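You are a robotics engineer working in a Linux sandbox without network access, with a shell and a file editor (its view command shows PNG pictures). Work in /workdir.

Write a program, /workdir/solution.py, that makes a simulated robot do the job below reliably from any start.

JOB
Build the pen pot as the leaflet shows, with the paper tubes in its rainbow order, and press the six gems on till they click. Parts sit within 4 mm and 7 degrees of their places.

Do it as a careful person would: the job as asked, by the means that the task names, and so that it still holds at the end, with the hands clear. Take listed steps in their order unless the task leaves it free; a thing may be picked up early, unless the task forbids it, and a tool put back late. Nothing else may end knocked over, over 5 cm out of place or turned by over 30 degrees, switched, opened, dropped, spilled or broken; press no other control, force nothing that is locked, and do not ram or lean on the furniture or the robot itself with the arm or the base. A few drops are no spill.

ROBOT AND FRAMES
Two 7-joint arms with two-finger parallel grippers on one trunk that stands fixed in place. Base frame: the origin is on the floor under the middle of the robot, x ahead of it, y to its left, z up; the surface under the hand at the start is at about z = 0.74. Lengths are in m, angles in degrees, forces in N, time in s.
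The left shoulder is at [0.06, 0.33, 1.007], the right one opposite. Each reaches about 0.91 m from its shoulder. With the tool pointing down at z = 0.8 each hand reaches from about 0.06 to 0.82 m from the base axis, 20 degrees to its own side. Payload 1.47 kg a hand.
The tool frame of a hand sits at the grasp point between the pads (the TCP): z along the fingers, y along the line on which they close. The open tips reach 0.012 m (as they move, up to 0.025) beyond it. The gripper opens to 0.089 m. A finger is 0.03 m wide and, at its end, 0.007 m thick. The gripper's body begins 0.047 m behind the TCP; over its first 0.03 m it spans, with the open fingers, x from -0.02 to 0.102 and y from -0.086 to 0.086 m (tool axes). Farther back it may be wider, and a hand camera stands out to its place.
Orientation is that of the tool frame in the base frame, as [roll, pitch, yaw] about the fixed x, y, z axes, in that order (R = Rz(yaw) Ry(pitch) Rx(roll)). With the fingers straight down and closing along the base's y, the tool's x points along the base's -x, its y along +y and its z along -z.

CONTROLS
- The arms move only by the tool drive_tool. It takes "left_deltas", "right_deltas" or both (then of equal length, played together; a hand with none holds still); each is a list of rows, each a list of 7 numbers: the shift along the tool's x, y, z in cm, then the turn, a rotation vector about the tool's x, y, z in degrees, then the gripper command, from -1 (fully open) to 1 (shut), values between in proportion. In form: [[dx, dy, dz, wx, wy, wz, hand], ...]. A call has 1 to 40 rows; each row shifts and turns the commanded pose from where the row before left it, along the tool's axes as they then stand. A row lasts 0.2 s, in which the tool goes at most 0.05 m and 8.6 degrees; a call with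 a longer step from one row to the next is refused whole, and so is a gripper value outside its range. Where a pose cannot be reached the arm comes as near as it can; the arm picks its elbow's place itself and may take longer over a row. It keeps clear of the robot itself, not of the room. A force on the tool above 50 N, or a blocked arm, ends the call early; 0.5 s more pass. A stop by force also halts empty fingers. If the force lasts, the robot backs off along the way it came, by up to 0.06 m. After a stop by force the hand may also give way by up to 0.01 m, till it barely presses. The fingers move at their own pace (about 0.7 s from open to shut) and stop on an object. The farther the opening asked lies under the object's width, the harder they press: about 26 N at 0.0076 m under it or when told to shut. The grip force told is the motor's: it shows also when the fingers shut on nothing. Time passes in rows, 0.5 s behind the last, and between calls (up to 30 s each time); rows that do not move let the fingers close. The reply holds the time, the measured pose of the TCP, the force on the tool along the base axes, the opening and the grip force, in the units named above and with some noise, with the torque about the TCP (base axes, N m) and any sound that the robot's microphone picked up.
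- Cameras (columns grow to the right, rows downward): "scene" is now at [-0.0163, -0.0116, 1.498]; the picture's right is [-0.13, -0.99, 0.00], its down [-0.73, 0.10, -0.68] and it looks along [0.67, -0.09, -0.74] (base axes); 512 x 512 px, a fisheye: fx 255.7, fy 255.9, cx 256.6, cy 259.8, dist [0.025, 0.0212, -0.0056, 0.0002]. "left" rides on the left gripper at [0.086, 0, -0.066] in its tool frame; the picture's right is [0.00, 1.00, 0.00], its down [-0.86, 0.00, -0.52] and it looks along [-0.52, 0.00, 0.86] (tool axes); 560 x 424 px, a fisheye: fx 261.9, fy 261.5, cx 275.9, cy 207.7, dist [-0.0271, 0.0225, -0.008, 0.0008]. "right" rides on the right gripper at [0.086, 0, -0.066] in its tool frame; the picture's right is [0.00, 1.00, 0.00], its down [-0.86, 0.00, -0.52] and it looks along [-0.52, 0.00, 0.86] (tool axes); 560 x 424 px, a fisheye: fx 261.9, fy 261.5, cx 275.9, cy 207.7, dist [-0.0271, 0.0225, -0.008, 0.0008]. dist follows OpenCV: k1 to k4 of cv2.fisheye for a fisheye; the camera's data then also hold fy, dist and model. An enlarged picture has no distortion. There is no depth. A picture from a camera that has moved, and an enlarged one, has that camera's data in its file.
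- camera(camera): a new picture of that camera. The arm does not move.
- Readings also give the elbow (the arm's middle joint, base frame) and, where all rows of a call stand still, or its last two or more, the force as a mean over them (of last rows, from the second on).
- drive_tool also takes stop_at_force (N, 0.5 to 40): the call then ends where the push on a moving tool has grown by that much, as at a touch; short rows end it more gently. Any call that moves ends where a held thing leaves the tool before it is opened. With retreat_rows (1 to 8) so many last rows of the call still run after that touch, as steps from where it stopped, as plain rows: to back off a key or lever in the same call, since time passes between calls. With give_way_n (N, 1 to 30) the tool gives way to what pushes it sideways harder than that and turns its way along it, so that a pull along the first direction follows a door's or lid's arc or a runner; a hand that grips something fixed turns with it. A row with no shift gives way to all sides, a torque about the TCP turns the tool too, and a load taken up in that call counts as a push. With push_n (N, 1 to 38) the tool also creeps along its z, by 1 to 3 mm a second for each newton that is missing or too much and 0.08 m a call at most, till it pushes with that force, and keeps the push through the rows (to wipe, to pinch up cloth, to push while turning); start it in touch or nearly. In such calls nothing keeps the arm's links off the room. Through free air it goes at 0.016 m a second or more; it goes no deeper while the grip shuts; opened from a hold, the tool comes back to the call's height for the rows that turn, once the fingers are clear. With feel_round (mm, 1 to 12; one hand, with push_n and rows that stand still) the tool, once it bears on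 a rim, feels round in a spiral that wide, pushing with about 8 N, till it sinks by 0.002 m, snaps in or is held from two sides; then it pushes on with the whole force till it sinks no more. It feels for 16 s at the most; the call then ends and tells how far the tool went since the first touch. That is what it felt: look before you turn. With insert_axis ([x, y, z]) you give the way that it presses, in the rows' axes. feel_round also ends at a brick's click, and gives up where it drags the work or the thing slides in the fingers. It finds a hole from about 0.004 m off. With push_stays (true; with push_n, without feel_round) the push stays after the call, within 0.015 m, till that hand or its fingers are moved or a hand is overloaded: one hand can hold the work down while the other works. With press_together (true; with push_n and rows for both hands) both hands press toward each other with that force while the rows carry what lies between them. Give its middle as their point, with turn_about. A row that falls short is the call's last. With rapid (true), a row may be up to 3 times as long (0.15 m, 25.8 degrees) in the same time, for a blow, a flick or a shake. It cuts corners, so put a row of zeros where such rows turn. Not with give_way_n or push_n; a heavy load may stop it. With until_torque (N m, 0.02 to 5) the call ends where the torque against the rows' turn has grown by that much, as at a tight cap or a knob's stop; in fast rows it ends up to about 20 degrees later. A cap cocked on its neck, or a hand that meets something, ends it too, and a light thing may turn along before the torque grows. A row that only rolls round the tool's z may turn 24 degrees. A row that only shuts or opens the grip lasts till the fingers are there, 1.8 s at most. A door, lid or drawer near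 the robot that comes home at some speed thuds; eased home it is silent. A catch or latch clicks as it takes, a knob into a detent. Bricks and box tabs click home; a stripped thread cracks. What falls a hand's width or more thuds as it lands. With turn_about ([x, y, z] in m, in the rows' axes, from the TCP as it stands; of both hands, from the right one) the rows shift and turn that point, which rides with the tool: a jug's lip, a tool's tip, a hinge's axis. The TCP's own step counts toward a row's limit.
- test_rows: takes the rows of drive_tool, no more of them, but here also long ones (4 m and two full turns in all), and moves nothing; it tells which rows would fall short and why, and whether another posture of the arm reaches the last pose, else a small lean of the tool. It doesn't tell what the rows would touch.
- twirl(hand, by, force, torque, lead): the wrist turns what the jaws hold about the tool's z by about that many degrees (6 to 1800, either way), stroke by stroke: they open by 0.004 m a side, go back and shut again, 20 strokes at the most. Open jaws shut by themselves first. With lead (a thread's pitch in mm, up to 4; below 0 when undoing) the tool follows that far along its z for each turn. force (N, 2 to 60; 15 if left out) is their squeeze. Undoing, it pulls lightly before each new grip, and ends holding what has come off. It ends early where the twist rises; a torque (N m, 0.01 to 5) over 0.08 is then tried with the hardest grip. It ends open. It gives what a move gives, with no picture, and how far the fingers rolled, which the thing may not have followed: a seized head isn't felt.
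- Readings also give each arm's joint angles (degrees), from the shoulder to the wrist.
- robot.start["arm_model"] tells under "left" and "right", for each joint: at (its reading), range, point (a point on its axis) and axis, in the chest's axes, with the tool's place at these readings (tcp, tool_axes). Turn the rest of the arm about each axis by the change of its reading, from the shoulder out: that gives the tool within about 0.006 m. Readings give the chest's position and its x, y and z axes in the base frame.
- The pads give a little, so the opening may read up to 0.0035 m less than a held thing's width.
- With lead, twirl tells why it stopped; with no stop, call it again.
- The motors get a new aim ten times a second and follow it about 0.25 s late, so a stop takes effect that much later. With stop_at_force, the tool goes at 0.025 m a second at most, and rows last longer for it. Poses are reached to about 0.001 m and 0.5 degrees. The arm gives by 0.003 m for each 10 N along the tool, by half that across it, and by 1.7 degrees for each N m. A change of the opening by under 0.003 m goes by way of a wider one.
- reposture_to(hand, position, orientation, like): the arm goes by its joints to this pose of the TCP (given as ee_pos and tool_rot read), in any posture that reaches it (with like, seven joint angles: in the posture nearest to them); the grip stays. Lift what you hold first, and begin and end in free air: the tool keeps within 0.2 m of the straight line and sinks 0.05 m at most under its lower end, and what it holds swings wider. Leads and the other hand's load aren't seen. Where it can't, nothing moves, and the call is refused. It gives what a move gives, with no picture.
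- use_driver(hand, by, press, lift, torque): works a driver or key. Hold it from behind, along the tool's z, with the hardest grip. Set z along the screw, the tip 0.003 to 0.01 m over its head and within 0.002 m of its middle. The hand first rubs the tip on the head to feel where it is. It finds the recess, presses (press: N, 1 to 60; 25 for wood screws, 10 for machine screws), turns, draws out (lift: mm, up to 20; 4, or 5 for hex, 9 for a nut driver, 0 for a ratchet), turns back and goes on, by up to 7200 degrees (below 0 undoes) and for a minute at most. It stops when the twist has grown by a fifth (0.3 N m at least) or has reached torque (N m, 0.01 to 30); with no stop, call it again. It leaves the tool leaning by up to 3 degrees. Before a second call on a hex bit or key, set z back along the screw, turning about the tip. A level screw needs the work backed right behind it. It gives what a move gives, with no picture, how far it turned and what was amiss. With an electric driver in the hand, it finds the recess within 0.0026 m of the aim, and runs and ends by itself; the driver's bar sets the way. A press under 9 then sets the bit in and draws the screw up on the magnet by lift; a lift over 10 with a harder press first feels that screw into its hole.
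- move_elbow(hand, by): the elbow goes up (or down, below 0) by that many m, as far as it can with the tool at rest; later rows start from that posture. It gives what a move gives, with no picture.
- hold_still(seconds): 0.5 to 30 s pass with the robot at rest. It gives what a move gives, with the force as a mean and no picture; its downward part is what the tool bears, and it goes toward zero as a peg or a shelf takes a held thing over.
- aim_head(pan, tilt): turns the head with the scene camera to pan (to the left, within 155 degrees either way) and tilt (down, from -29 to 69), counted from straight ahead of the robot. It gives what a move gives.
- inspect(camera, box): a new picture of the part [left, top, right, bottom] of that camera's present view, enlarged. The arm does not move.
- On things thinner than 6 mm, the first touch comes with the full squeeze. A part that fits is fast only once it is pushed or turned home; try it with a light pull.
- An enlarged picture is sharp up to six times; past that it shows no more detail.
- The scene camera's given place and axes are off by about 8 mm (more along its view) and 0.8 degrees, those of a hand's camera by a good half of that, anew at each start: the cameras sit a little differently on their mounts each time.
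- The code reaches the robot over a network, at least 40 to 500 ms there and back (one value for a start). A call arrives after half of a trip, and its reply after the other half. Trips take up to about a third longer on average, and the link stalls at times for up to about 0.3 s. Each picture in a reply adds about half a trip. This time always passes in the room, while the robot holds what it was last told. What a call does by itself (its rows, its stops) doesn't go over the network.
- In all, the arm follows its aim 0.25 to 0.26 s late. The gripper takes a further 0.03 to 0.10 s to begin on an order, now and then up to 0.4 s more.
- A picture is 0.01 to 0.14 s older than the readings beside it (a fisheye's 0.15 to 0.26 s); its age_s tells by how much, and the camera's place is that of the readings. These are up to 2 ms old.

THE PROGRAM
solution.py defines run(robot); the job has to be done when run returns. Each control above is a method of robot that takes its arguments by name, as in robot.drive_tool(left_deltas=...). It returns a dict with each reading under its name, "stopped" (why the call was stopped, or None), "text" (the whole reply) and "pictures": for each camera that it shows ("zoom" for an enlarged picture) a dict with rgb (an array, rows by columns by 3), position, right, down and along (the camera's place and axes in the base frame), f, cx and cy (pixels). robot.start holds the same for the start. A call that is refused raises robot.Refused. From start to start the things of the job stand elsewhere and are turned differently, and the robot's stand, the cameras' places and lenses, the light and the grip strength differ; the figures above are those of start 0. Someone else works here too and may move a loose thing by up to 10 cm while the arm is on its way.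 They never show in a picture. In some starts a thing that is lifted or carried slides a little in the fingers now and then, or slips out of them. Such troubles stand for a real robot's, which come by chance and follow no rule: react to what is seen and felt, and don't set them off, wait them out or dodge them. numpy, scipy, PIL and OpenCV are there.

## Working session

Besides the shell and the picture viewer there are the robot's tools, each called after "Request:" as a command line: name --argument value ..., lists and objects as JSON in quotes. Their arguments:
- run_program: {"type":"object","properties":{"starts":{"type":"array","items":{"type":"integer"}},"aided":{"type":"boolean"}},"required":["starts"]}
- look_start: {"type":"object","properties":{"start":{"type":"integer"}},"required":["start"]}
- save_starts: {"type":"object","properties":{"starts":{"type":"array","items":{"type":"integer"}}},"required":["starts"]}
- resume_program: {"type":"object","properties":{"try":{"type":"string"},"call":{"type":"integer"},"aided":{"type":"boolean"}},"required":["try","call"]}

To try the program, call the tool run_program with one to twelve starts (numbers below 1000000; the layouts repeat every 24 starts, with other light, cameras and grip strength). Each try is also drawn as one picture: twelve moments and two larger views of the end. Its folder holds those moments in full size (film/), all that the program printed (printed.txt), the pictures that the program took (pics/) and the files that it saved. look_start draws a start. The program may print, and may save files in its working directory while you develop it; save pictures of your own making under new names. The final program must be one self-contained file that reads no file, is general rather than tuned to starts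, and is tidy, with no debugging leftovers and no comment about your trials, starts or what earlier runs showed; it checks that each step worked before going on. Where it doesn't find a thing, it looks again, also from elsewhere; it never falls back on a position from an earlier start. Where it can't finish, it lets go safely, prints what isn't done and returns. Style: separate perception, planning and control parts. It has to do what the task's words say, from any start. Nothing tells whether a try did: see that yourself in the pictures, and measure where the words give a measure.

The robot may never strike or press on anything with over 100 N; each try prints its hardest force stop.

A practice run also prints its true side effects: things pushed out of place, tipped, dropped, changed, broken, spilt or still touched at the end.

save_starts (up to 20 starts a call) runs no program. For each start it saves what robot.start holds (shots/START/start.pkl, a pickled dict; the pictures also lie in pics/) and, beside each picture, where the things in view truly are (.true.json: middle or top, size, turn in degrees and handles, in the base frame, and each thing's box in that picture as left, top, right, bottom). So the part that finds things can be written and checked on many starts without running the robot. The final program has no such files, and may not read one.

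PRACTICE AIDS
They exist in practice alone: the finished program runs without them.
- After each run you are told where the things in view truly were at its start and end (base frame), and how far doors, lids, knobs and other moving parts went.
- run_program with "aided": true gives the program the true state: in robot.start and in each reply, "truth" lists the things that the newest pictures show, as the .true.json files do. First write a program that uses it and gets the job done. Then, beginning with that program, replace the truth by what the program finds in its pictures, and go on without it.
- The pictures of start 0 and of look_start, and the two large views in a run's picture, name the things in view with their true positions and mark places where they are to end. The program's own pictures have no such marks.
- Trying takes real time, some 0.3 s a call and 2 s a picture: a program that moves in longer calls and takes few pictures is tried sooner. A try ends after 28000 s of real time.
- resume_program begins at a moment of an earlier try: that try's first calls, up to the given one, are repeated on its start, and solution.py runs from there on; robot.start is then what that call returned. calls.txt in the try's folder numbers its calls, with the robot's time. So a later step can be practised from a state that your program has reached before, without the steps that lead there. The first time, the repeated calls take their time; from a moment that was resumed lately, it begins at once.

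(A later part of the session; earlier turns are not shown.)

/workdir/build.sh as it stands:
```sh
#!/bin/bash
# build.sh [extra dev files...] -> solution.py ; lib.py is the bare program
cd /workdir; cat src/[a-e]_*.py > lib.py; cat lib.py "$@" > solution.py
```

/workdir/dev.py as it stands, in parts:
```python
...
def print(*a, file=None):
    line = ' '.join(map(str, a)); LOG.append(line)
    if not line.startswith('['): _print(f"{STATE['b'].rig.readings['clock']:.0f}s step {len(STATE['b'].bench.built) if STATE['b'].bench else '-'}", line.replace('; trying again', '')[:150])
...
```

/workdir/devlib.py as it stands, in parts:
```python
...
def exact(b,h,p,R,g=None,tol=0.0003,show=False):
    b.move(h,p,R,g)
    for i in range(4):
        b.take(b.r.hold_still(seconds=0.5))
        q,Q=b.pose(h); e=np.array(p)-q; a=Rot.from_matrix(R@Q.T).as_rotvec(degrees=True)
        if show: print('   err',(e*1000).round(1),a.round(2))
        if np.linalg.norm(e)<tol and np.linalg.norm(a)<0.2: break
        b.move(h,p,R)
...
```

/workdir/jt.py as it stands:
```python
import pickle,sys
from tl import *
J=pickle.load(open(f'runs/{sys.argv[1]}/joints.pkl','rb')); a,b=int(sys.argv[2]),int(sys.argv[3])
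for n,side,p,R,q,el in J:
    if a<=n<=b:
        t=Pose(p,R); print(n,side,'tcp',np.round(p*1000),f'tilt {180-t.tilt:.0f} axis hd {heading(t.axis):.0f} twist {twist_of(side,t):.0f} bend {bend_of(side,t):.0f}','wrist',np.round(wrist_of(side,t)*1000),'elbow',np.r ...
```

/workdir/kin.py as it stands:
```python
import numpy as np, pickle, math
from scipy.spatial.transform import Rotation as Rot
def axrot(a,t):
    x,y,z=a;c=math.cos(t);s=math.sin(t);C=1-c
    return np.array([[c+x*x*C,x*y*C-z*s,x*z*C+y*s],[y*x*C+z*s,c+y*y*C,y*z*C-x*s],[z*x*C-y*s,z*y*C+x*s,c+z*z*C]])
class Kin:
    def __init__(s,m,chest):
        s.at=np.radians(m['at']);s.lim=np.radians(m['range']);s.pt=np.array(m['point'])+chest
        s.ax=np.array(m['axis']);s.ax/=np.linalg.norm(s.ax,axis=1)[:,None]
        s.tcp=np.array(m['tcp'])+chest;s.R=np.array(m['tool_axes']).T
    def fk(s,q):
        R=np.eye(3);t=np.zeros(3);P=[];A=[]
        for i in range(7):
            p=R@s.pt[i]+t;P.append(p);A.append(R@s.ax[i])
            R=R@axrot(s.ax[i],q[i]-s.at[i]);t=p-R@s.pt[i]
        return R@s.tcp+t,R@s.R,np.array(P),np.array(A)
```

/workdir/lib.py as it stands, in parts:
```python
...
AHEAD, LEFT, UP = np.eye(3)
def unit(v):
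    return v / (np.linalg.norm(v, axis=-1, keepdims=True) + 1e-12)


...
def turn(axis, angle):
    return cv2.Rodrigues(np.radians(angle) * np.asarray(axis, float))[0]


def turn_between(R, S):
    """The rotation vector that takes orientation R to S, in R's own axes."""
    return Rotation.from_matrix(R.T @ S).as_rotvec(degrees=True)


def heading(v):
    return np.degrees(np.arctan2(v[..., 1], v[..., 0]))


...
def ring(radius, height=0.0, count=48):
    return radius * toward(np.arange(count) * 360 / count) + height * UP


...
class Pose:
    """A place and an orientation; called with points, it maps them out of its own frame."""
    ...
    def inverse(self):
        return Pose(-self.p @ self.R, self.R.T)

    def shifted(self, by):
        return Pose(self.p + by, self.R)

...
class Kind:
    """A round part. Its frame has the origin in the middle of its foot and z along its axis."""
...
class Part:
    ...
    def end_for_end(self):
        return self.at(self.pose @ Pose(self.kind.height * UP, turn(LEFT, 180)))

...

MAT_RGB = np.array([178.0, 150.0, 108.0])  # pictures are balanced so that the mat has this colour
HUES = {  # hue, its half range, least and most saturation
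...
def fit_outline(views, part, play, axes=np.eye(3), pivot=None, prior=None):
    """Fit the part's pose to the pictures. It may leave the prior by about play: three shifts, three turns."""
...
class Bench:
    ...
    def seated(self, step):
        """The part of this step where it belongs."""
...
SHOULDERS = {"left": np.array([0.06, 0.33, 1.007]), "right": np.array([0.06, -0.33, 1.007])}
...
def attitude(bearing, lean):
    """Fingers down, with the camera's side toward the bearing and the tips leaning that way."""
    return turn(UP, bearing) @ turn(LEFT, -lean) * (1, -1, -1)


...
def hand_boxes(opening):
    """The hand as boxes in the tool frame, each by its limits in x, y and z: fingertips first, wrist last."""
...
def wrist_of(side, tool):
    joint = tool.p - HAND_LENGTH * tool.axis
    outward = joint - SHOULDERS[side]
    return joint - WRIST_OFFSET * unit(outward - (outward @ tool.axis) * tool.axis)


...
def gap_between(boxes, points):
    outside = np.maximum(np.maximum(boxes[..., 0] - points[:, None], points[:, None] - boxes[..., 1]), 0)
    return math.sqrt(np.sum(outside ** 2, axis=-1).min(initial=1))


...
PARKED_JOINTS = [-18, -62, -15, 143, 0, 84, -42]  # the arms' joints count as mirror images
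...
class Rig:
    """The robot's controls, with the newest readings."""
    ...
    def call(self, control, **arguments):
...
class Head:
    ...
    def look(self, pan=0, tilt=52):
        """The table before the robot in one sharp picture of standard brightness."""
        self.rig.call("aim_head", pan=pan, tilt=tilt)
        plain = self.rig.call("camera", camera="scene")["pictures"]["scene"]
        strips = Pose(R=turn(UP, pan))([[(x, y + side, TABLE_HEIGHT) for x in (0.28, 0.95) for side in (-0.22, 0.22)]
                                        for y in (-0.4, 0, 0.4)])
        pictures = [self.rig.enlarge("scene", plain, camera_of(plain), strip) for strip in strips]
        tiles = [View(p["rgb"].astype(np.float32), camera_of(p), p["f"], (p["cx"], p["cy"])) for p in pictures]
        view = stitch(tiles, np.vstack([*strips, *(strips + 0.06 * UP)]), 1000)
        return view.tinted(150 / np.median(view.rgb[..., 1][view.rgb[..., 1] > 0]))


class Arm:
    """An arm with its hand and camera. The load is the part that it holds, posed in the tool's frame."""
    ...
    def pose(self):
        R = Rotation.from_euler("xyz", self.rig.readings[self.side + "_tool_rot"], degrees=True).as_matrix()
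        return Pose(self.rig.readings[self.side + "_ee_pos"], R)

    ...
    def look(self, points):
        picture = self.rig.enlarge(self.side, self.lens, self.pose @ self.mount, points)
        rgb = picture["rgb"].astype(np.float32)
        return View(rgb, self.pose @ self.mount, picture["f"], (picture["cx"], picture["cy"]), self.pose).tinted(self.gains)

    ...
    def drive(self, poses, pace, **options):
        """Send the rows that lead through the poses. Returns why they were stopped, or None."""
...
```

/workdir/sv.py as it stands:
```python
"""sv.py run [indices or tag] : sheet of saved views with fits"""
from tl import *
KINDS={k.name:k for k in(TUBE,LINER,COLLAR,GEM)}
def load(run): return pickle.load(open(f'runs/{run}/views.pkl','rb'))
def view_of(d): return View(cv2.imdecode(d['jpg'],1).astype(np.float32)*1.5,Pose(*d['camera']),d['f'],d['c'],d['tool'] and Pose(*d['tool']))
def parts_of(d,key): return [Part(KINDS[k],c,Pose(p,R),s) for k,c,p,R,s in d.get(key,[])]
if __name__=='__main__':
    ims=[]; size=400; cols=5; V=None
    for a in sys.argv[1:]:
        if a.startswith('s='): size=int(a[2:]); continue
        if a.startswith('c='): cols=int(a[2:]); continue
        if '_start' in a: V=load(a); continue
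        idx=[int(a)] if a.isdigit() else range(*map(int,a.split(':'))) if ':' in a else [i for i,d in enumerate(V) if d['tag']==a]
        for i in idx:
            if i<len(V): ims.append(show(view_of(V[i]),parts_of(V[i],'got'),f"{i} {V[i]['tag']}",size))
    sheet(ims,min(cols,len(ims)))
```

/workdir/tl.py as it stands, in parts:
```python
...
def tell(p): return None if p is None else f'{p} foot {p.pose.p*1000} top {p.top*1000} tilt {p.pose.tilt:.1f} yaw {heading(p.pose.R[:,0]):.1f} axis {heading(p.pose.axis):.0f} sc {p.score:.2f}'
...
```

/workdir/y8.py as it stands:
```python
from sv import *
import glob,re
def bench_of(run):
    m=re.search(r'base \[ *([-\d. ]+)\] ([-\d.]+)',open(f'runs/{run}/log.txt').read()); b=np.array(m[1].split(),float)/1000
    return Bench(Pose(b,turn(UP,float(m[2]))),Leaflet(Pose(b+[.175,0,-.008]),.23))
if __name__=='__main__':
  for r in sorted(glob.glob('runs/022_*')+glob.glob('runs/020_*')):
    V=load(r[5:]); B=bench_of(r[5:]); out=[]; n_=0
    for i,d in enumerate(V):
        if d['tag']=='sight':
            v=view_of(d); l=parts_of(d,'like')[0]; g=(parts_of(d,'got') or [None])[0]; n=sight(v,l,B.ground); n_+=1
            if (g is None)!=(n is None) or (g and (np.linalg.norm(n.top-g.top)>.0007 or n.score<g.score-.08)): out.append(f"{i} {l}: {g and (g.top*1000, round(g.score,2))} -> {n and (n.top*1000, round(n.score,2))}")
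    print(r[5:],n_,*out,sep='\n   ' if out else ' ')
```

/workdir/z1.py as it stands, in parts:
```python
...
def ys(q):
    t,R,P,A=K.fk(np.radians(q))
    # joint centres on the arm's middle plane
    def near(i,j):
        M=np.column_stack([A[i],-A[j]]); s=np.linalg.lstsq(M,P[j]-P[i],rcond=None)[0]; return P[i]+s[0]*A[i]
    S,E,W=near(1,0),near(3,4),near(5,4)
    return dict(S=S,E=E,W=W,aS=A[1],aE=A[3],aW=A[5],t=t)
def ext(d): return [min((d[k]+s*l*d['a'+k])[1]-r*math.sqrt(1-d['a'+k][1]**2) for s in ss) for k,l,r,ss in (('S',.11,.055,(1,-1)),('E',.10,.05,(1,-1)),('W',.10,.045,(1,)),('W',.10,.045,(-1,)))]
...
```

View /workdir/v/b.png

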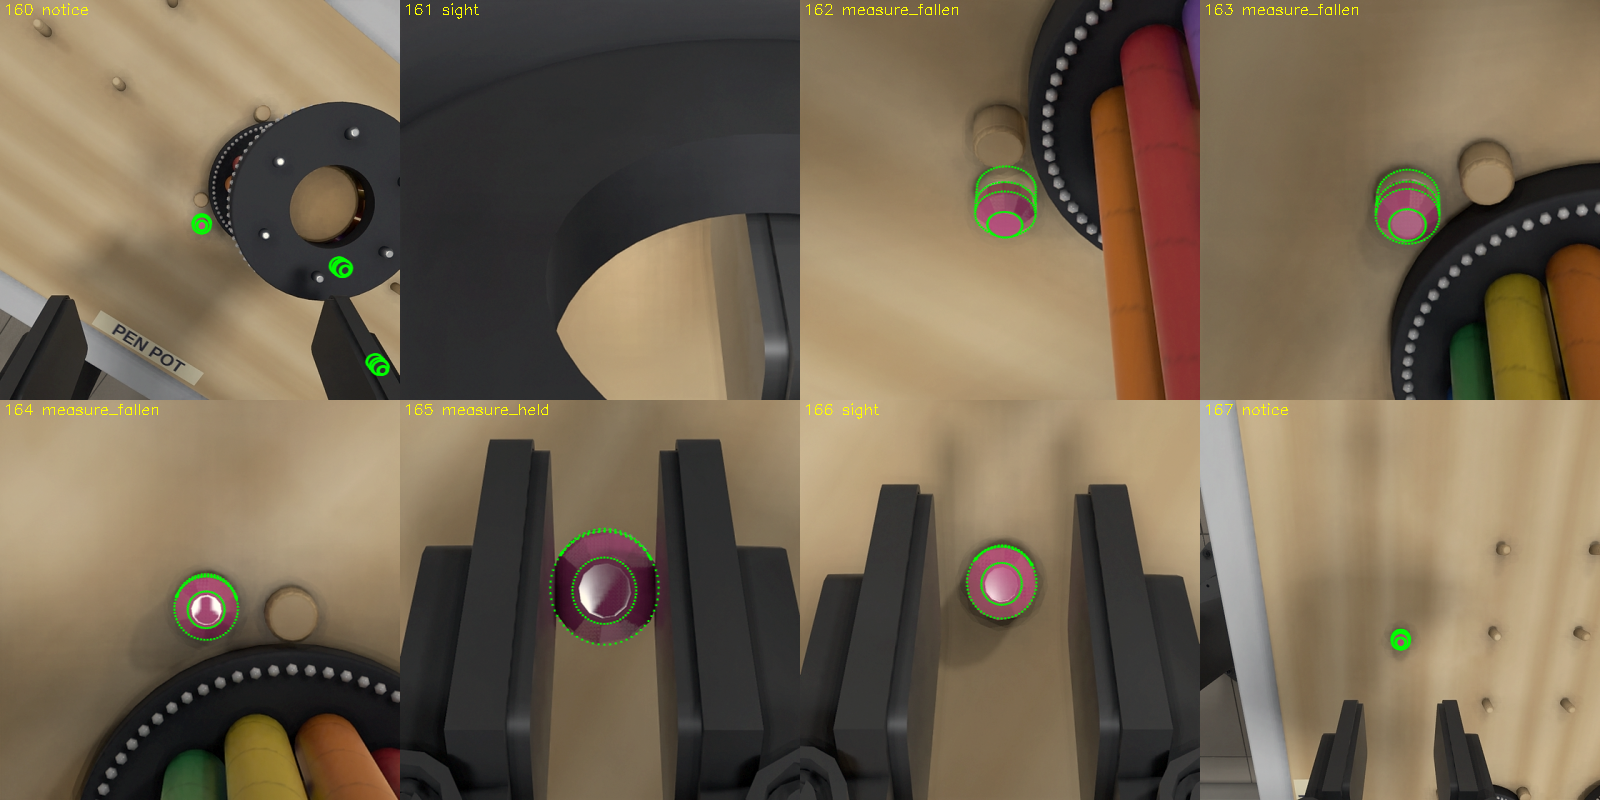

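```bash
cd /workdir && cat > z4.py <<'E'
from y8 import *
J=pickle.load(open('runs/023_start7/joints.pkl','rb')); B=bench_of('023_start7'); B.built={s:B.seated(s) for s in range(14)}
n,side,p,R,q,el=[j for j in J if j[0]==665][0]; t=Pose(p,R); c=B.built[13]
for h in np.arange(-.03,.09,.01): print(f'{h:.2f}', round(1000*gap_between(hand_boxes(.028), t.shifted(h*UP).inverse()(c.pose(np.vstack([ring(.04375,z,90) for z in (0,.01,.019)])))),1),end=' | ')
E
python z4.py; echo; cat z1.py z3.py; python jt.py 023_start3 570 582 | cut -c1-170;  python jt.py 023_start7 318 330 | cut -c1-170
```

```text
-0.03 7.1 | -0.02 14.5 | -0.01 21.9 | 0.00 25.3 | 0.01 19.6 | 0.02 12.8 | 0.03 6.1 | 0.04 0.0 | 0.05 0.0 | 0.06 0.0 | 0.07 7.2 | 0.08 14.5 | 
from y8 import *
from kin import Kin
st=pickle.load(open('shots/3/start.pkl','rb')); K=Kin(st['arm_model']['right'],np.array(st['chest position']))
def ys(q):
    t,R,P,A=K.fk(np.radians(q))
    # joint centres on the arm's middle plane
    def near(i,j):
        M=np.column_stack([A[i],-A[j]]); s=np.linalg.lstsq(M,P[j]-P[i],rcond=None)[0]; return P[i]+s[0]*A[i]
    S,E,W=near(1,0),near(3,4),near(5,4)
    return dict(S=S,E=E,W=W,aS=A[1],aE=A[3],aW=A[5],t=t)
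def ext(d): return [min((d[k]+s*l*d['a'+k])[1]-r*math.sqrt(1-d['a'+k][1]**2) for s in ss) for k,l,r,ss in (('S',.11,.055,(1,-1)),('E',.10,.05,(1,-1)),('W',.10,.045,(1,)),('W',.10,.045,(-1,)))]
if __name__=='__main__':
  J=pickle.load(open('runs/023_start3/joints.pkl','rb'))
  for n,side,p,R,q,el in J:
    if n in (577,578,612,616,673): d=ys(q); print(n,*[np.round(d[k]*1000) for k in 'SEW'],np.round(d['aE'],2),np.round(d['aW'],2),np.round(np.array(ext(d))*1000))
  d=ys(PARKED_JOINTS); print('park',*[np.round(d[k]*1000) for k in 'SEWt'],np.round(np.array(ext(d))*1000))
  for r in sorted(glob.glob('runs/02[023]_*')):
    J=[j for j in pickle.load(open(r+'/joints.pkl','rb')) if j[1]=='right']; by=bench_of(r[5:]).base.p[1]
    E=np.array([ext(ys(j[4])) for j in J]); print(r[5:],f'wall {(by-.62)*1000:.0f}',np.round(E.min(0)*1000),[J[i][0] for i in E.argmin(0)])
from z1 import *
def swivel(q):
    d=ys(q); u=unit(d['W']-d['S']); up=unit(UP-(UP@u)*u); out=np.cross(u,up); e=d['E']-d['S']; return np.degrees(np.arctan2(e@out,e@up))
if __name__=='__main__':
  print('park',swivel(PARKED_JOINTS))
  for r,a,b in (('020_start9',0,125),('022_start4',295,332),('022_start0',20,125),('023_start3',590,625)):
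    J=[j for j in pickle.load(open('runs/'+r+'/joints.pkl','rb')) if j[1]=='right' and a<=j[0]<=b]; last=None; out=[]
    for n,side,p,R,q,el in J:
        s=swivel(q); t=Pose(p,R)
        if last is None or abs(s-last)>4: out.append(f'#{n}:{s:.0f}(y{p[1]*1000:.0f} tw{twist_of(side,t):.0f} t{180-t.tilt:.0f} q1 {q[0]:.0f} q2 {q[1]:.0f} q3 {q[2]:.0f})'); last=s
    print(r,*out)
570 right tcp [616. -66. 812.] tilt 0 axis hd 141 twist 71 bend 52 wrist [ 547.  -99. 1059.] elbow [ 290. -296. 1192.] [  2.  42.  31.  89. -24.  56. -56.]
572 right tcp [615. -65. 891.] tilt 0 axis hd 141 twist 71 bend 62 wrist [ 547.  -98. 1138.] elbow [ 269. -298. 1216.] [  1.  36.  33.  85. -21.  65. -59.]
573 right tcp [618. -56. 812.] tilt 20 axis hd -90 twist 63 bend 70 wrist [ 553.   -7. 1057.] elbow [ 296. -230. 1154.] [ 18.  51.  22.  70. -34.  77. -42.]
575 right tcp [618. -58. 778.] tilt 20 axis hd -90 twist 63 bend 67 wrist [ 553.  -10. 1023.] elbow [ 301. -228. 1144.] [ 18.  53.  21.  71. -35.  74. -41.]
576 right tcp [618. -58. 778.] tilt 20 axis hd -91 twist 63 bend 67 wrist [ 554.  -10. 1024.] elbow [ 305. -225. 1144.] [ 18.  53.  21.  71. -35.  74. -40.]
577 right tcp [ 607. -258.  924.] tilt 63 axis hd 76 twist 69 bend 39 wrist [ 481. -455. 1034.] elbow [ 189. -458. 1244.] [ -57.   30.   51.  114.   51.   55. -122.]
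578 right tcp [ 606. -262.  924.] tilt 65 axis hd 76 twist 69 bend 39 wrist [ 480. -462. 1028.] elbow [ 193. -453. 1244.] [ -54.   30.   46.  114.   55.   58. -125.]
579 right tcp [615. -58. 908.] tilt 20 axis hd -75 twist 79 bend 72 wrist [ 526.  -11. 1146.] elbow [ 263. -243. 1202.] [ 17.  39.  24.  74. -34.  79. -58.]
581 right tcp [613. -60. 802.] tilt 21 axis hd -75 twist 79 bend 60 wrist [ 526.  -15. 1040.] elbow [ 286. -239. 1173.] [ 18.  46.  21.  81. -38.  68. -53.]
582 right tcp [617. -58. 778.] tilt 21 axis hd -75 twist 79 bend 58 wrist [ 530.  -14. 1017.] elbow [ 298. -231. 1161.] [ 18.  49.  20.  80. -38.  66. -52.]
318 left tcp [442. 144. 854.] tilt 6 axis hd -42 twist -19 bend 34 wrist [ 355.  194. 1092.] elbow [  94.  309. 1301.] [ -4.  -2.  30. 141.   5.  35. -24.]
319 left tcp [442. 144. 854.] tilt 6 axis hd -42 twist -19 bend 34 wrist [ 354.  194. 1091.] elbow [  94.  309. 1301.] [ -4.  -2.  30. 141.   5.  35. -24.]
320 left tcp [542. -54. 984.] tilt 6 axis hd -45 twist -6 bend 66 wrist [ 465.   11. 1222.] elbow [ 227.  269. 1246.] [ 11.  28.  36.  84. -17.  68.   3.]
321 left tcp [542. -54. 984.] tilt 6 axis hd -45 twist -6 bend 66 wrist [ 465.   11. 1222.] elbow [ 227.  269. 1246.] [ 11.  28.  36.  84. -17.  68.   3.]
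322 left tcp [ 543.  -54. 1043.] tilt 6 axis hd -44 twist -6 bend 75 wrist [ 465.   11. 1281.] elbow [ 221.  263. 1248.] [ 13.  27.  36.  75. -16.  77.   2.]
324 right tcp [518. -67. 899.] tilt 11 axis hd 32 twist -0 bend 38 wrist [ 413. -129. 1127.] elbow [ 158. -306. 1289.] [ -3.  10.  34. 122.  -8.  39.   6.]
325 right tcp [517. -67. 899.] tilt 11 axis hd 31 twist -0 bend 38 wrist [ 412. -128. 1127.] elbow [ 158. -306. 1289.] [ -3.  10.  34. 122.  -8.  39.   6.]
326 right tcp [517. -67. 899.] tilt 11 axis hd 31 twist -0 bend 38 wrist [ 412. -128. 1127.] elbow [ 158. -306. 1289.] [ -3.  10.  34. 122.  -8.  39.   6.]
327 right tcp [517. -69. 954.] tilt 10 axis hd 29 twist -0 bend 49 wrist [ 414. -127. 1184.] elbow [ 132. -304. 1296.] [ -3.   5.  34. 117.  -4.  49.   4.]
329 right tcp [518. -70. 891.] tilt 10 axis hd 29 twist -0 bend 39 wrist [ 416. -128. 1122.] elbow [ 161. -304. 1286.] [ -2.  11.  33. 121. -10.  40.   7.]
```

```bash
cd /workdir && grep -nE "^ *(30[0-9]|31[0-9]|32[0-9])\b" runs/023_start7/calls.txt | cut -c1-200 | tail -32; python z1.py; python - <<'E'
import pickle,numpy as np
for s in range(12):
    st=pickle.load(open(f'/workdir/shots/{s}/start.pkl','rb')); print(s,st['right_elbow'],st['left_elbow'],st['right_ee_pos'])
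E
```

```text
300:300 503.2 s drive_tool
301:301 503.3 s inspect
302:302 505.8 s drive_tool
303:303 505.9 s inspect
304:304 508.6 s drive_tool
305:305 510.2 s drive_tool
306:306 512.6 s drive_tool
307:307 512.7 s inspect
308:308 517.7 s drive_tool
309:309 519.5 s drive_tool
310:310 521.1 s drive_tool
311:311 522.4 s drive_tool
312:312 523.6 s drive_tool
313:313 523.7 s inspect
314:314 527.5 s drive_tool
315:315 527.6 s inspect
316:316 530.7 s drive_tool
317:317 530.8 s inspect
318:318 533.5 s drive_tool
319:319 535.5 s drive_tool
320:320 538.5 s drive_tool
321:321 539.3 s drive_tool
322:322 540.3 s drive_tool
323:323 542.9 s reposture_to
324:324 546.5 s drive_tool
325:325 547.9 s drive_tool
326:326 548.7 s drive_tool
327:327 549.7 s drive_tool
328:328 552.0 s reposture_to
329:329 555.6 s drive_tool
577 [  60. -330. 1007.] [ 190. -457. 1243.] [ 497. -439. 1072.] [0.2 0.9 0.4] [0.6 0.2 0.8] [-436. -569. -457. -508.]
578 [  60. -330. 1007.] [ 194. -451. 1244.] [ 498. -446. 1068.] [0.2 0.9 0.4] [0.6 0.2 0.7] [-439. -563. -470. -511.]
612 [  60. -330. 1007.] [ 259. -491. 1159.] [ 540. -304. 1062.] [-0.1  0.6  0.8] [0.2 0.3 0.9] [-443. -591. -313. -380.]
616 [  60. -330. 1007.] [ 287. -488. 1118.] [ 542. -293.  975.] [0.  0.6 0.8] [0.3 0.4 0.9] [-447. -587. -298. -372.]
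673 [  60. -330. 1007.] [ 154. -371. 1286.] [ 459. -444. 1129.] [0.3 1.  0.1] [0.7 0.3 0.7] [-452. -481. -462. -514.]
park [  60. -330. 1007.] [-168. -270. 1189.] [ 117. -436. 1311.] [ 260. -447. 1096.] [-452. -382. -369. -545.]
020_start0 wall -725 [-453. -576. -309. -481.] [27, 83, 132, 132]
020_start10 wall -725 [-453. -470. -316. -512.] [130, 120, 276, 276]
020_start11 wall -625 [-452. -440. -224. -423.] [257, 302, 304, 304]
020_start2 wall -675 [-453. -571. -317. -511.] [347, 97, 327, 327]
020_start4 wall -625 [-453. -555. -265. -461.] [257, 81, 360, 360]
020_start6 wall -575 [-453. -485. -204. -395.] [113, 115, 115, 115]
020_start8 wall -575 [-453. -440. -206. -401.] [342, 330, 330, 330]
020_start9 wall -575 [-453. -570. -228. -416.] [168, 40, 38, 383]
022_start0 wall -725 [-453. -598. -349. -534.] [334, 110, 110, 110]
022_start11 wall -625 [-453. -498. -243. -437.] [462, 460, 347, 343]
022_start2 wall -675 [-453. -584. -325. -521.] [45, 117, 304, 304]
022_start4 wall -625 [-453. -624. -366. -464.] [281, 318, 311, 304]
023_start1 wall -675 [-453. -552. -326. -516.] [27, 338, 338, 338]
023_start3 wall -575 [-453. -591. -471. -514.] [455, 612, 676, 673]
023_start7 wall -675 [-453. -517. -284. -482.] [778, 672, 738, 738]
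023_start8 wall -575 [-453. -440. -239. -439.] [299, 1018, 538, 538]
0 [0.1044, -0.4704, 1.2683] [0.0406, 0.3637, 1.3011] [0.4547, -0.2209, 0.9982]
1 [0.0476, -0.3032, 1.3036] [0.2022, 0.4493, 1.245] [0.3581, -0.5975, 1.0831]
2 [0.0817, -0.4391, 1.2838] [0.0397, 0.366, 1.3044] [0.4252, -0.1829, 1.0104]
3 [0.0513, -0.3483, 1.3041] [0.0482, 0.509, 1.2431] [0.3829, -0.0814, 1.0938]
4 [0.0779, -0.4549, 1.2769] [0.0402, 0.4099, 1.2962] [0.4185, -0.1977, 1.0346]
5 [0.0791, -0.3251, 1.305] [-0.0016, 0.385, 1.2946] [0.4476, -0.117, 1.0589]
6 [0.0652, -0.3245, 1.3066] [0.0744, 0.5055, 1.2446] [0.389, -0.0466, 1.0628]
7 [0.0848, -0.4436, 1.2833] [0.0043, 0.3899, 1.2933] [0.424, -0.1858, 1.0576]
8 [0.0907, -0.407, 1.2899] [-0.0052, 0.4571, 1.2713] [0.4351, -0.1568, 1.0215]
9 [0.088, -0.4308, 1.2851] [0.1839, 0.4364, 1.2577] [0.4276, -0.1772, 1.0017]
10 [0.0571, -0.1894, 1.2701] [0.0528, 0.3352, 1.3029] [0.4541, -0.3479, 1.0429]
11 [0.0925, -0.4183, 1.2897] [0.0784, 0.3877, 1.3008] [0.434, -0.1611, 1.0622]
```

```bash
cd /workdir && cat > probe.py <<'E'

np.set_printoptions(precision=1, suppress=True, linewidth=200)
def run(robot):
    rig = Rig(robot); L, R = Arm(rig, 'left'), Arm(rig, 'right')
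    def say(tag, arm=R, ref=None):
        r = rig.readings; S = SHOULDERS[arm.side]; u = unit(wrist_of(arm.side, arm.pose) - S); up = unit(UP - (UP @ u) * u); e = np.array(r[arm.side + '_elbow']) - S
        print(f"{r['clock']:.1f}", tag, 'elbow', np.round(np.array(r[arm.side + '_elbow']) * 1000), f'swivel {np.degrees(np.arctan2(e @ np.cross(u, up), e @ up)):.0f}',
              '' if ref is None else f'err {(arm.pose.p - ref.p) * 1000} {turn_between(ref.R, arm.pose.R) * 10}')
    def repo(arm, t):
        r = rig.call("reposture_to", hand=arm.side, position=t.p.tolist(), like=PARKED_JOINTS, orientation=Rotation.from_matrix(t.R).as_euler("xyz", degrees=True).tolist())
        return r['text']
    P = {s: Pose((0.22, k * 0.39, 1.1), attitude(-15 * k, 20)) for s, k in (('left', 1), ('right', -1))}
    repo(L, P['left']); say('Lpark', L, P['left'])
    goal = Pose((0.52, -0.067, 0.95), attitude(30, 10))
    def path(a, b, n): return [Pose(a.p + s * (b.p - a.p), a.R @ turn(turn_between(a.R, b.R), s)) for s in np.arange(1, n + 1) / n]
    for mode in ('pose', 'target', 'late', 'pose', 'target'):
        t = repo(R, P['right']); say('park', R, P['right']); first = R.pose
        if mode == 'late': print(t[:300].replace('\n', ' | '), rig.readings['right_joint angles'])
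        rig.call('hold_still', seconds=3); say(' later', R, P['right'])
        R.aim = {'pose': first, 'target': P['right'], 'late': R.pose}[mode]
        R.drive(path(R.aim, goal, 12) + [goal] * 3, 0.045); say(' ' + mode, R, goal)
    R.aim = R.pose
    def go(t, n=1, tag=''):
        R.drive(path(R.aim, t, n) + [t] * 2, 0.045); say(tag, R, t)
    at = lambda y, tw, lean=15: Pose((0.62, y, 0.95), attitude(heading(np.array([0.62, y, 0]) - SHOULDERS['right']) + tw, lean))
    go(at(0.0, 0), 4, 'tw0')
    for tw in (35, 70, 105):
        go(at(0.0, tw), 5, f'tw{tw}')
    r = rig.call('move_elbow', hand='right', by=0.1); say('elbow+', R, R.aim); print(r['text'][:200].replace('\n', ' | '))
    go(R.aim, 1, 'rest'); go(R.aim.shifted(-0.05 * UP), 2, 'down'); go(R.aim.shifted(0.05 * UP), 2, 'up')
    go(at(-0.15, 105), 5, 'y-.15')
    r = rig.call('move_elbow', hand='right', by=0.1); say('elbow+', R, R.aim); print(r['text'][:200].replace('\n', ' | '))
    r = rig.call('move_elbow', hand='right', by=0.1); say('elbow+', R, R.aim); print(r['text'][:200].replace('\n', ' | '))
    for tw in (70, 35, 0, -35, -70, -35, 0, 35, 70):
        go(at(-0.1, tw), 5, f'tw{tw}')
    r = rig.call('move_elbow', hand='right', by=0.1); say('elbow+', R, R.aim)
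    for lean in (30, 45, 60):
        go(at(-0.1, 70, lean), 2, f'lean{lean}')
    r = rig.call('move_elbow', hand='right', by=0.1); say('elbow+', R, R.aim)
    repo(R, P['right'])
    v = Head(rig).look(); cv2.imwrite('head.png', v.rgb.clip(0, 255).astype(np.uint8)[::2, ::2, ::-1])
    rig.call('aim_head', pan=-70, tilt=15); cv2.imwrite('side.png', rig.call('camera', camera='scene')['pictures']['scene']['rgb'][..., ::-1])
E
./build.sh probe.py
```

```text
(no output)
```

Request:
run_program --starts '[7]'

```text
start 7: the program ran to its end; ended at 101 s after 49 calls; force stops 0; side effects: none; picture: runs/024_start7/film.png
truly, at the start (base frame, m): paper tube middle [0.54, 0.15, 0.795], turned -90.0 degrees; paper tube middle [0.54, -0.195, 0.795], turned -90.0 degrees; paper tube middle [0.61, 0.085, 0.795], turned -90.0 degrees; paper tube middle [0.61, -0.26, 0.795], turned -90.0 degrees; paper tube middle [0.61, 0.215, 0.795], turned -90.0 degrees; paper tube middle [0.54, -0.325, 0.795], turned -90.0 degrees; paper tube middle [0.61, -0.195, 0.795], turned -90.0 degrees; paper tube middle [0.61, 0.15, 0.795], turned -90.0 degrees; paper tube middle [0.54, -0.26, 0.795], turned -90.0 degrees; paper tube middle [0.54, 0.085, 0.795], turned -90.0 degrees; paper tube middle [0.61, -0.325, 0.795], turned -90.0 degrees; paper tube middle [0.54, 0.215, 0.795], turned -90.0 degrees; card liner middle [0.444, 0.142, 0.795], turned 66.0 degrees; stud collar middle [0.456, 0.271, 0.76], turned -18.0 degrees; press-on gem middle [0.328, -0.124, 0.746], turned 115.0 degrees; press-on gem middle [0.527, -0.144, 0.754], turned -84.0 degrees
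truly, at the end (base frame, m): paper tube middle [0.54, 0.15, 0.795], turned -90.0 degrees; paper tube middle [0.54, -0.195, 0.795], turned -90.0 degrees; paper tube middle [0.61, 0.085, 0.795], turned -90.0 degrees; paper tube middle [0.61, -0.26, 0.795], turned -90.0 degrees; paper tube middle [0.61, 0.215, 0.795], turned -90.0 degrees; paper tube middle [0.54, -0.325, 0.795], turned -90.0 degrees; paper tube middle [0.61, -0.195, 0.795], turned -90.0 degrees; paper tube middle [0.61, 0.15, 0.795], turned -90.0 degrees; paper tube middle [0.54, -0.26, 0.795], turned -90.0 degrees; paper tube middle [0.54, 0.085, 0.795], turned -90.0 degrees; paper tube middle [0.61, -0.325, 0.795], turned -90.0 degrees; paper tube middle [0.54, 0.215, 0.795], turned -90.0 degrees; card liner middle [0.444, 0.142, 0.795], turned 66.0 degrees; stud collar middle [0.456, 0.271, 0.76], turned -18.0 degrees; press-on gem middle [0.328, -0.124, 0.746], turned 115.0 degrees; press-on gem middle [0.527, -0.144, 0.754], turned -84.0 degrees
1.  -0.9]
60.0 tw105 elbow [ 324. -300. 1142.] swivel 57 err [-2.  -2.3 -1.3] [-1.5  0.  -1.8]
61.5 elbow+ elbow [ 297. -267. 1174.] swivel 25 err [-1.3 -3.1 -1.8] [-1.  -0.   0.1]
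clock: 61.5 | left_ee_pos: [0.2199, 0.3898, 1.0999] | left_tool_rot: [180.0, -20.1, -14.9] | left_wrist_force: [0.6, -0.6, -0.6] | left_wrist_torque: [-0.01, 0.0, -0.03] | left_opening: 0.089 | left_finger_force:
62.7 rest elbow [ 297. -267. 1174.] swivel 25 err [-2.  -1.7 -1.3] [-1.8  1.  -0.9]
64.1 down elbow [ 301. -269. 1172.] swivel 23 err [-1.5 -1.5 -0.6] [-1.8  1.  -0.9]
65.5 up elbow [ 297. -267. 1177.] swivel 25 err [-3.  -1.3 -1. ] [-1.8  0.  -0.9]
67.5 y-.15 elbow [ 247. -337. 1236.] swivel 15 err [-3.  -1.9 -0.5] [-2.8 -1.  -0.8]
68.7 elbow+ elbow [ 243. -309. 1242.] swivel 5 err [-2.7 -2.3 -1. ] [-1.8 -1.  -0.8]
clock: 68.7 | left_ee_pos: [0.2198, 0.3899, 1.1] | left_tool_rot: [180.0, -20.1, -14.9] | left_wrist_force: [1.0, -0.3, -0.5] | left_wrist_torque: [0.04, -0.02, 0.03] | left_opening: 0.089 | left_finger_force: 0.
69.6 elbow+ elbow [ 243. -309. 1242.] swivel 5 err [-2.9 -1.8 -1.3] [-2.8 -1.  -0.8]
clock: 69.6 | left_ee_pos: [0.2199, 0.3899, 1.0999] | left_tool_rot: [180.0, -20.1, -14.9] | left_wrist_force: [0.2, -0.8, -0.5] | left_wrist_torque: [0.0, 0.03, -0.01] | left_opening: 0.089 | left_finger_force: 
71.7 tw70 elbow [ 219. -293. 1254.] swivel 2 err [-3.1 -3.1 -0.3] [-0.6  0.  -1.7]
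73.7 tw35 elbow [ 192. -289. 1271.] swivel 1 err [-3.3 -2.1 -1.6] [-2.6  1.  -1.7]
75.7 tw0 elbow [ 178. -278. 1275.] swivel -1 err [-3.4 -2.1 -1.1] [ 1.7  1.  -2.6]
77.7 tw-35 elbow [ 181. -261. 1269.] swivel -2 err [-3.3 -2.4 -1.5] [ 3.4  1.  -1.7]
79.7 tw-70 elbow [ 200. -236. 1254.] swivel -5 err [-3.  -2.1 -1.7] [ 1.7 -0.  -2.6]
81.8 tw-35 elbow [ 182. -260. 1270.] swivel -3 err [-2.6 -1.6 -1. ] [ 0.4  2.  -1.7]
83.8 tw0 elbow [ 183. -279. 1275.] swivel -0 err [-2.4 -1.9 -0.7] [-0.8  2.  -0.7]
85.8 tw35 elbow [ 194. -287. 1269.] swivel 0 err [-2.7 -1.8 -1. ] [-0.3 -1.  -2.6]
87.8 tw70 elbow [ 220. -292. 1257.] swivel 2 err [-1.9 -1.3 -1.1] [-0.1 -0.   0.3]
88.7 elbow+ elbow [ 220. -292. 1257.] swivel 2 err [-2.  -1.3 -1. ] [-0.1 -0.   0.3]
90.1 lean30 elbow [ 218. -313. 1261.] swivel 3 err [-2.4 -2.5 -0.4] [-1.6 -1.  -0.6]
91.6 lean45 elbow [ 226. -332. 1251.] swivel 4 err [-2.6 -2.1 -1.2] [0.1 0.  0.9]
93.0 lean60 elbow [ 242. -352. 1246.] swivel 7 err [-2.1 -1.3 -0.7] [-1.5  1.  -0.9]
93.9 elbow+ elbow [ 242. -352. 1246.] swivel 7 err [-2.1 -1.3 -0.7] [-1.5  0.  -0.9]
```

```bash
cd /workdir && head -24 runs/024_start7/printed.txt | cut -c1-420; python - <<'E'
import cv2,numpy as np
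a=cv2.imread('runs/024_start7/head.png'); b=cv2.imread('runs/024_start7/side.png'); k=512/a.shape[0]; a=cv2.resize(a,None,fx=min(k,1),fy=min(k,1)); h=512
A=np.zeros((h,a.shape[1],3),np.uint8); A[:a.shape[0]]=a[:h]; cv2.imwrite('v/b.png',np.hstack([A,b]))
E
```

```text
3.0 Lpark elbow [-188.  222. 1135.] swivel -54 err [-0.1 -0.2  0.2] [ 1.   1.  -2.8]
6.0 park elbow [-187. -221. 1130.] swivel 55 err [ 0.   0.4 -0.3] [-1.   3.   2.8]
9.6  later elbow [-187. -221. 1130.] swivel 54 err [ 0.2  0.3 -0.1] [-0.3  2.   0.9]
13.2  pose elbow [ 155. -329. 1286.] swivel 12 err [-2.3  0.  -2.3] [-0.7 -3.  -2. ]
15.7 park elbow [-188. -224. 1134.] swivel 55 err [-0.2 -0.6  0.2] [ 1.3  2.  -0.9]
19.3  later elbow [-188. -224. 1134.] swivel 54 err [-0.3  0.2  0.1] [ 1.3 -0.  -0.9]
22.9  target elbow [ 152. -331. 1289.] swivel 11 err [ 1.9 -0.6  0.5] [ 1.2 -1.  -1. ]
25.4 park elbow [-188. -222. 1137.] swivel 55 err [-0.9 -0.1  0. ] [ 1.7  3.  -1.9]
clock: 25.4 | left_ee_pos: [0.2199, 0.3895, 1.1] | left_tool_rot: [180.0, -20.1, -14.9] | left_wrist_force: [-0.6, 0.4, -0.2] | left_wrist_torque: [0.03, -0.02, -0.01] | left_opening: 0.089 | left_finger_force: 0.0 | left_joint angles: [-25.1, -74.7, -6.9, 146.7, 6.9, 93.0, -41.5] | left_elbow: [-0.188, 0.2223, 1.1 [-24.8, -75.0, -7.2, 146.8, 6.7, 93.1, -41.6]
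29.0  later elbow [-187. -222. 1133.] swivel 55 err [-0.6  0.1  0.2] [ 1.3  1.  -0.9]
32.6  late elbow [ 157. -331. 1290.] swivel 12 err [ 0.7  0.  -2. ] [ 0.3 -2.   3.9]
35.2 park elbow [-187. -222. 1133.] swivel 54 err [ 0.   0.2 -0.1] [-2.  2.  0.]
38.8  later elbow [-187. -222. 1133.] swivel 54 err [0.1 0.3 0.1] [-2.  1.  0.]
42.4  pose elbow [ 154. -329. 1292.] swivel 11 err [ 0.1  0.7 -3.1] [ 3.2 -2.  -1. ]
44.9 park elbow [-187. -223. 1134.] swivel 55 err [-0.5 -0.2 -0.2] [ 1.  2. -0.]
48.5  later elbow [-187. -224. 1134.] swivel 54 err [-0.2 -0.1 -0.2] [1.7 0.  0.9]
52.1  target elbow [ 157. -330. 1287.] swivel 12 err [2.8 2.1 1.2] [-0.2 -1.   1. ]
53.9 tw0 elbow [ 253. -315. 1234.] swivel 27 err [-2.  -1.5  0.4] [ 0.2  1.  -0.9]
56.0 tw35 elbow [ 276. -340. 1210.] swivel 38 err [-3.4 -1.5 -0.7] [-3.  -1.   0.1]
58.0 tw70 elbow [ 301. -340. 1178.] swivel 48 err [-2.5 -2.3 -0.9] [-1.8  1.  -0.9]
60.0 tw105 elbow [ 324. -300. 1142.] swivel 57 err [-2.  -2.3 -1.3] [-1.5  0.  -1.8]
61.5 elbow+ elbow [ 297. -267. 1174.] swivel 25 err [-1.3 -3.1 -1.8] [-1.  -0.   0.1]
clock: 61.5 | left_ee_pos: [0.2199, 0.3898, 1.0999] | left_tool_rot: [180.0, -20.1, -14.9] | left_wrist_force: [0.6, -0.6, -0.6] | left_wrist_torque: [-0.01, 0.0, -0.03] | left_opening: 0.089 | left_finger_force:
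62.7 rest elbow [ 297. -267. 1174.] swivel 25 err [-2.  -1.7 -1.3] [-1.8  1.  -0.9]
```

View /workdir/v/b.png

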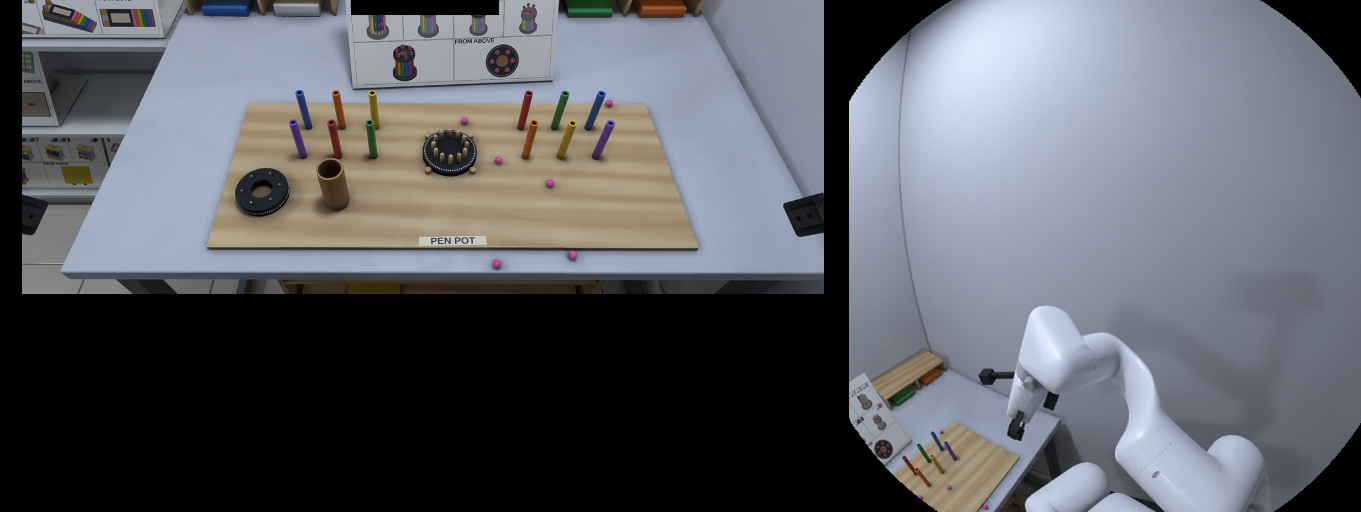

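```bash
cd /workdir && cat > z5.py <<'E'
from y8 import *
import lib
V=load('023_start7')
sets=[(82,85),(88,91),(96,99),(101,104),(114,117),(129,132),(137,140)]
for a,b in sets: print(a,[V[i]['tag'] for i in range(a,b)],tell((parts_of(V[a],'got') or [None])[0]))
for r0,h1 in ((.0215,.003),(.0185,.003),(.0185,.005),(.0175,.004),(.0175,.006),(.0165,.005),(.0165,.007),(.0185,.007),(.0175,.008)):
    K=Kind('liner',.0215,.094,.018,((r0,0),(.0215,h1),(.0215,.094))); lib.LINER=K; out=[]
    for a,b in sets:
        vs=[view_of(V[i]) for i in range(a,b)]; g=parts_of(V[a],'got')
        if not g: continue
        g=replace(g[0],kind=K)
        out.append('%.2f/%.2f'%tuple(fit_outline(vs,p,[.003]*3+[5]*3).score for p in (g,g.end_for_end())))
    print(r0,h1,*out)
E
python z5.py; cat > z6.py <<'E'
from z1 import *
PJ=np.array([-24.8,-75,-7.2,146.8,6.7,93.1,-41.6])
for s in range(12):
    st=pickle.load(open(f'shots/{s}/start.pkl','rb')); q=np.array(st['right_joint angles']); by=[-.105,-.055,-.055,.045,-.005,.045,.045,-.055,.045,.045,-.105,-.005][s]
    E=np.array([ext(ys(q+(PJ-q)*t))+[ys(q+(PJ-q)*t)['t'][1]] for t in np.linspace(0,1,21)]); print(s,round((by-.62)*1000),np.round(E[0]*1000),np.round(E.min(0)*1000),q)
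E
python z6.py
```

```text
82 ['measure_fallen', 'measure_fallen', 'measure_fallen'] liner foot [481.   80.6 769.2] top [519.2  -5.3 769.6] tilt 89.8 yaw -155.9 axis -66 sc 0.66
88 ['measure_fallen', 'measure_fallen', 'measure_fallen'] liner foot [452.  193.1 769.2] top [476.7 102.4 769.7] tilt 89.7 yaw 15.1 axis -75 sc 0.74
96 ['measure_fallen', 'measure_fallen', 'measure_fallen'] liner foot [465.7 145.3 839. ] top [465.6 145.7 745. ] tilt 179.7 yaw 95.5 axis 102 sc 0.82
101 ['measure_fallen', 'measure_fallen', 'measure_fallen'] liner foot [464.4 187.9 769.8] top [463.7  93.9 768.7] tilt 90.6 yaw 179.6 axis -90 sc 0.67
114 ['measure_fallen', 'measure_fallen', 'measure_fallen'] liner foot [434.  113.8 768.4] top [500.  180.6 768.1] tilt 90.2 yaw 135.5 axis 45 sc 0.70
129 ['measure_fallen', 'measure_fallen', 'measure_fallen'] liner foot [434.9 120.6 769.3] top [507.8 179.9 769.4] tilt 90.0 yaw 129.1 axis 39 sc 0.65
137 ['measure_fallen', 'measure_fallen', 'measure_fallen'] liner foot [ 425.7 -305.7  744.8] top [ 425.9 -306.   838.8] tilt 0.2 yaw 1.4 axis -59 sc 0.69
0.0215 0.003 0.62/0.62 0.61/0.57 0.62/0.56 0.60/0.60 0.66/0.64 0.56/0.59 0.44/0.57
0.0185 0.003 0.56/0.71 0.68/0.57 0.65/0.57 0.53/0.69 0.57/0.70 0.50/0.68 0.45/0.54
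0.0185 0.005 0.53/0.72 0.50/0.65 0.69/0.59 0.49/0.71 0.56/0.74 0.49/0.72 0.44/0.67
0.0175 0.004 0.53/0.70 0.63/0.57 0.67/0.56 0.52/0.74 0.59/0.78 0.49/0.75 0.44/0.66
0.0175 0.006 0.51/0.80 0.47/0.47 0.75/0.58 0.48/0.78 0.57/0.85 0.48/0.82 0.43/0.76
0.0165 0.005 0.51/0.79 0.77/0.48 0.70/0.59 0.50/0.80 0.58/0.77 0.48/0.77 0.44/0.61
0.0165 0.007 0.50/0.81 0.47/0.44 0.74/0.56 0.48/0.83 0.57/0.80 0.45/0.80 0.45/0.70
0.0185 0.007 0.52/0.79 0.48/0.46 0.55/0.56 0.48/0.73 0.57/0.72 0.45/0.68 0.44/0.54
0.0175 0.008 0.50/0.72 0.47/0.46 0.65/0.56 0.47/0.72 0.57/0.77 0.47/0.74 0.43/0.64
0 -725 [-386. -576. -224. -375. -221.] [-453. -613. -374. -566. -394.] [  90.3  -32.8  -62.2  123.5  -29.7   75.3 -139.4]
1 -675 [-441. -411. -504. -648. -598.] [-453. -411. -504. -648. -598.] [-51.8 -15.3   8.4 113.5   2.2  81.6 136. ]
2 -675 [-400. -548. -186. -337. -183.] [-453. -587. -350. -543. -390.] [  81.7  -27.3  -50.4  125.4  -21.6   74.  -139.2]
3 -575 [-448. -455.  -79. -235.  -81.] [-453. -489. -310. -494. -390.] [  43.6  -13.6   -5.2  110.4   -1.2   83.2 -141.3]
4 -625 [-403. -563. -202. -353. -198.] [-453. -594. -348. -542. -390.] [  80.3  -31.   -48.1  123.7  -23.    79.  -138.8]
5 -575 [-451. -439.  -90. -264. -117.] [-453. -474. -312. -499. -390.] [  37.4   -7.3   -8.   109.8   -1.1   77.5 -150.4]
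6 -575 [-451. -431.  -48. -201.  -47.] [-453. -469. -310. -490. -390.] [  36.4   -8.8    4.   110.7    0.6   78.1 -139.8]
7 -675 [-399. -551. -190. -340. -186.] [-453. -589. -350. -543. -390.] [  82.5  -28.6  -48.3  118.6  -21.2   81.9 -138.9]
8 -575 [-398. -519. -156. -311. -158.] [-453. -574. -352. -543. -390.] [  83.1  -21.1  -50.7  120.6  -16.9   73.9 -140.8]
9 -575 [-400. -541. -180. -332. -178.] [-453. -584. -351. -543. -390.] [  82.1  -25.7  -51.2  125.9  -20.9   72.1 -139.5]
10 -725 [-417. -301. -244. -424. -348.] [-453. -335. -310. -487. -390.] [-71.6 -33.   54.1 119.9  26.5  81.9 153.5]
11 -625 [-394. -526. -163. -315. -161.] [-453. -581. -354. -545. -390.] [  85.3  -23.3  -50.3  114.8  -18.    81.  -139.7]
```

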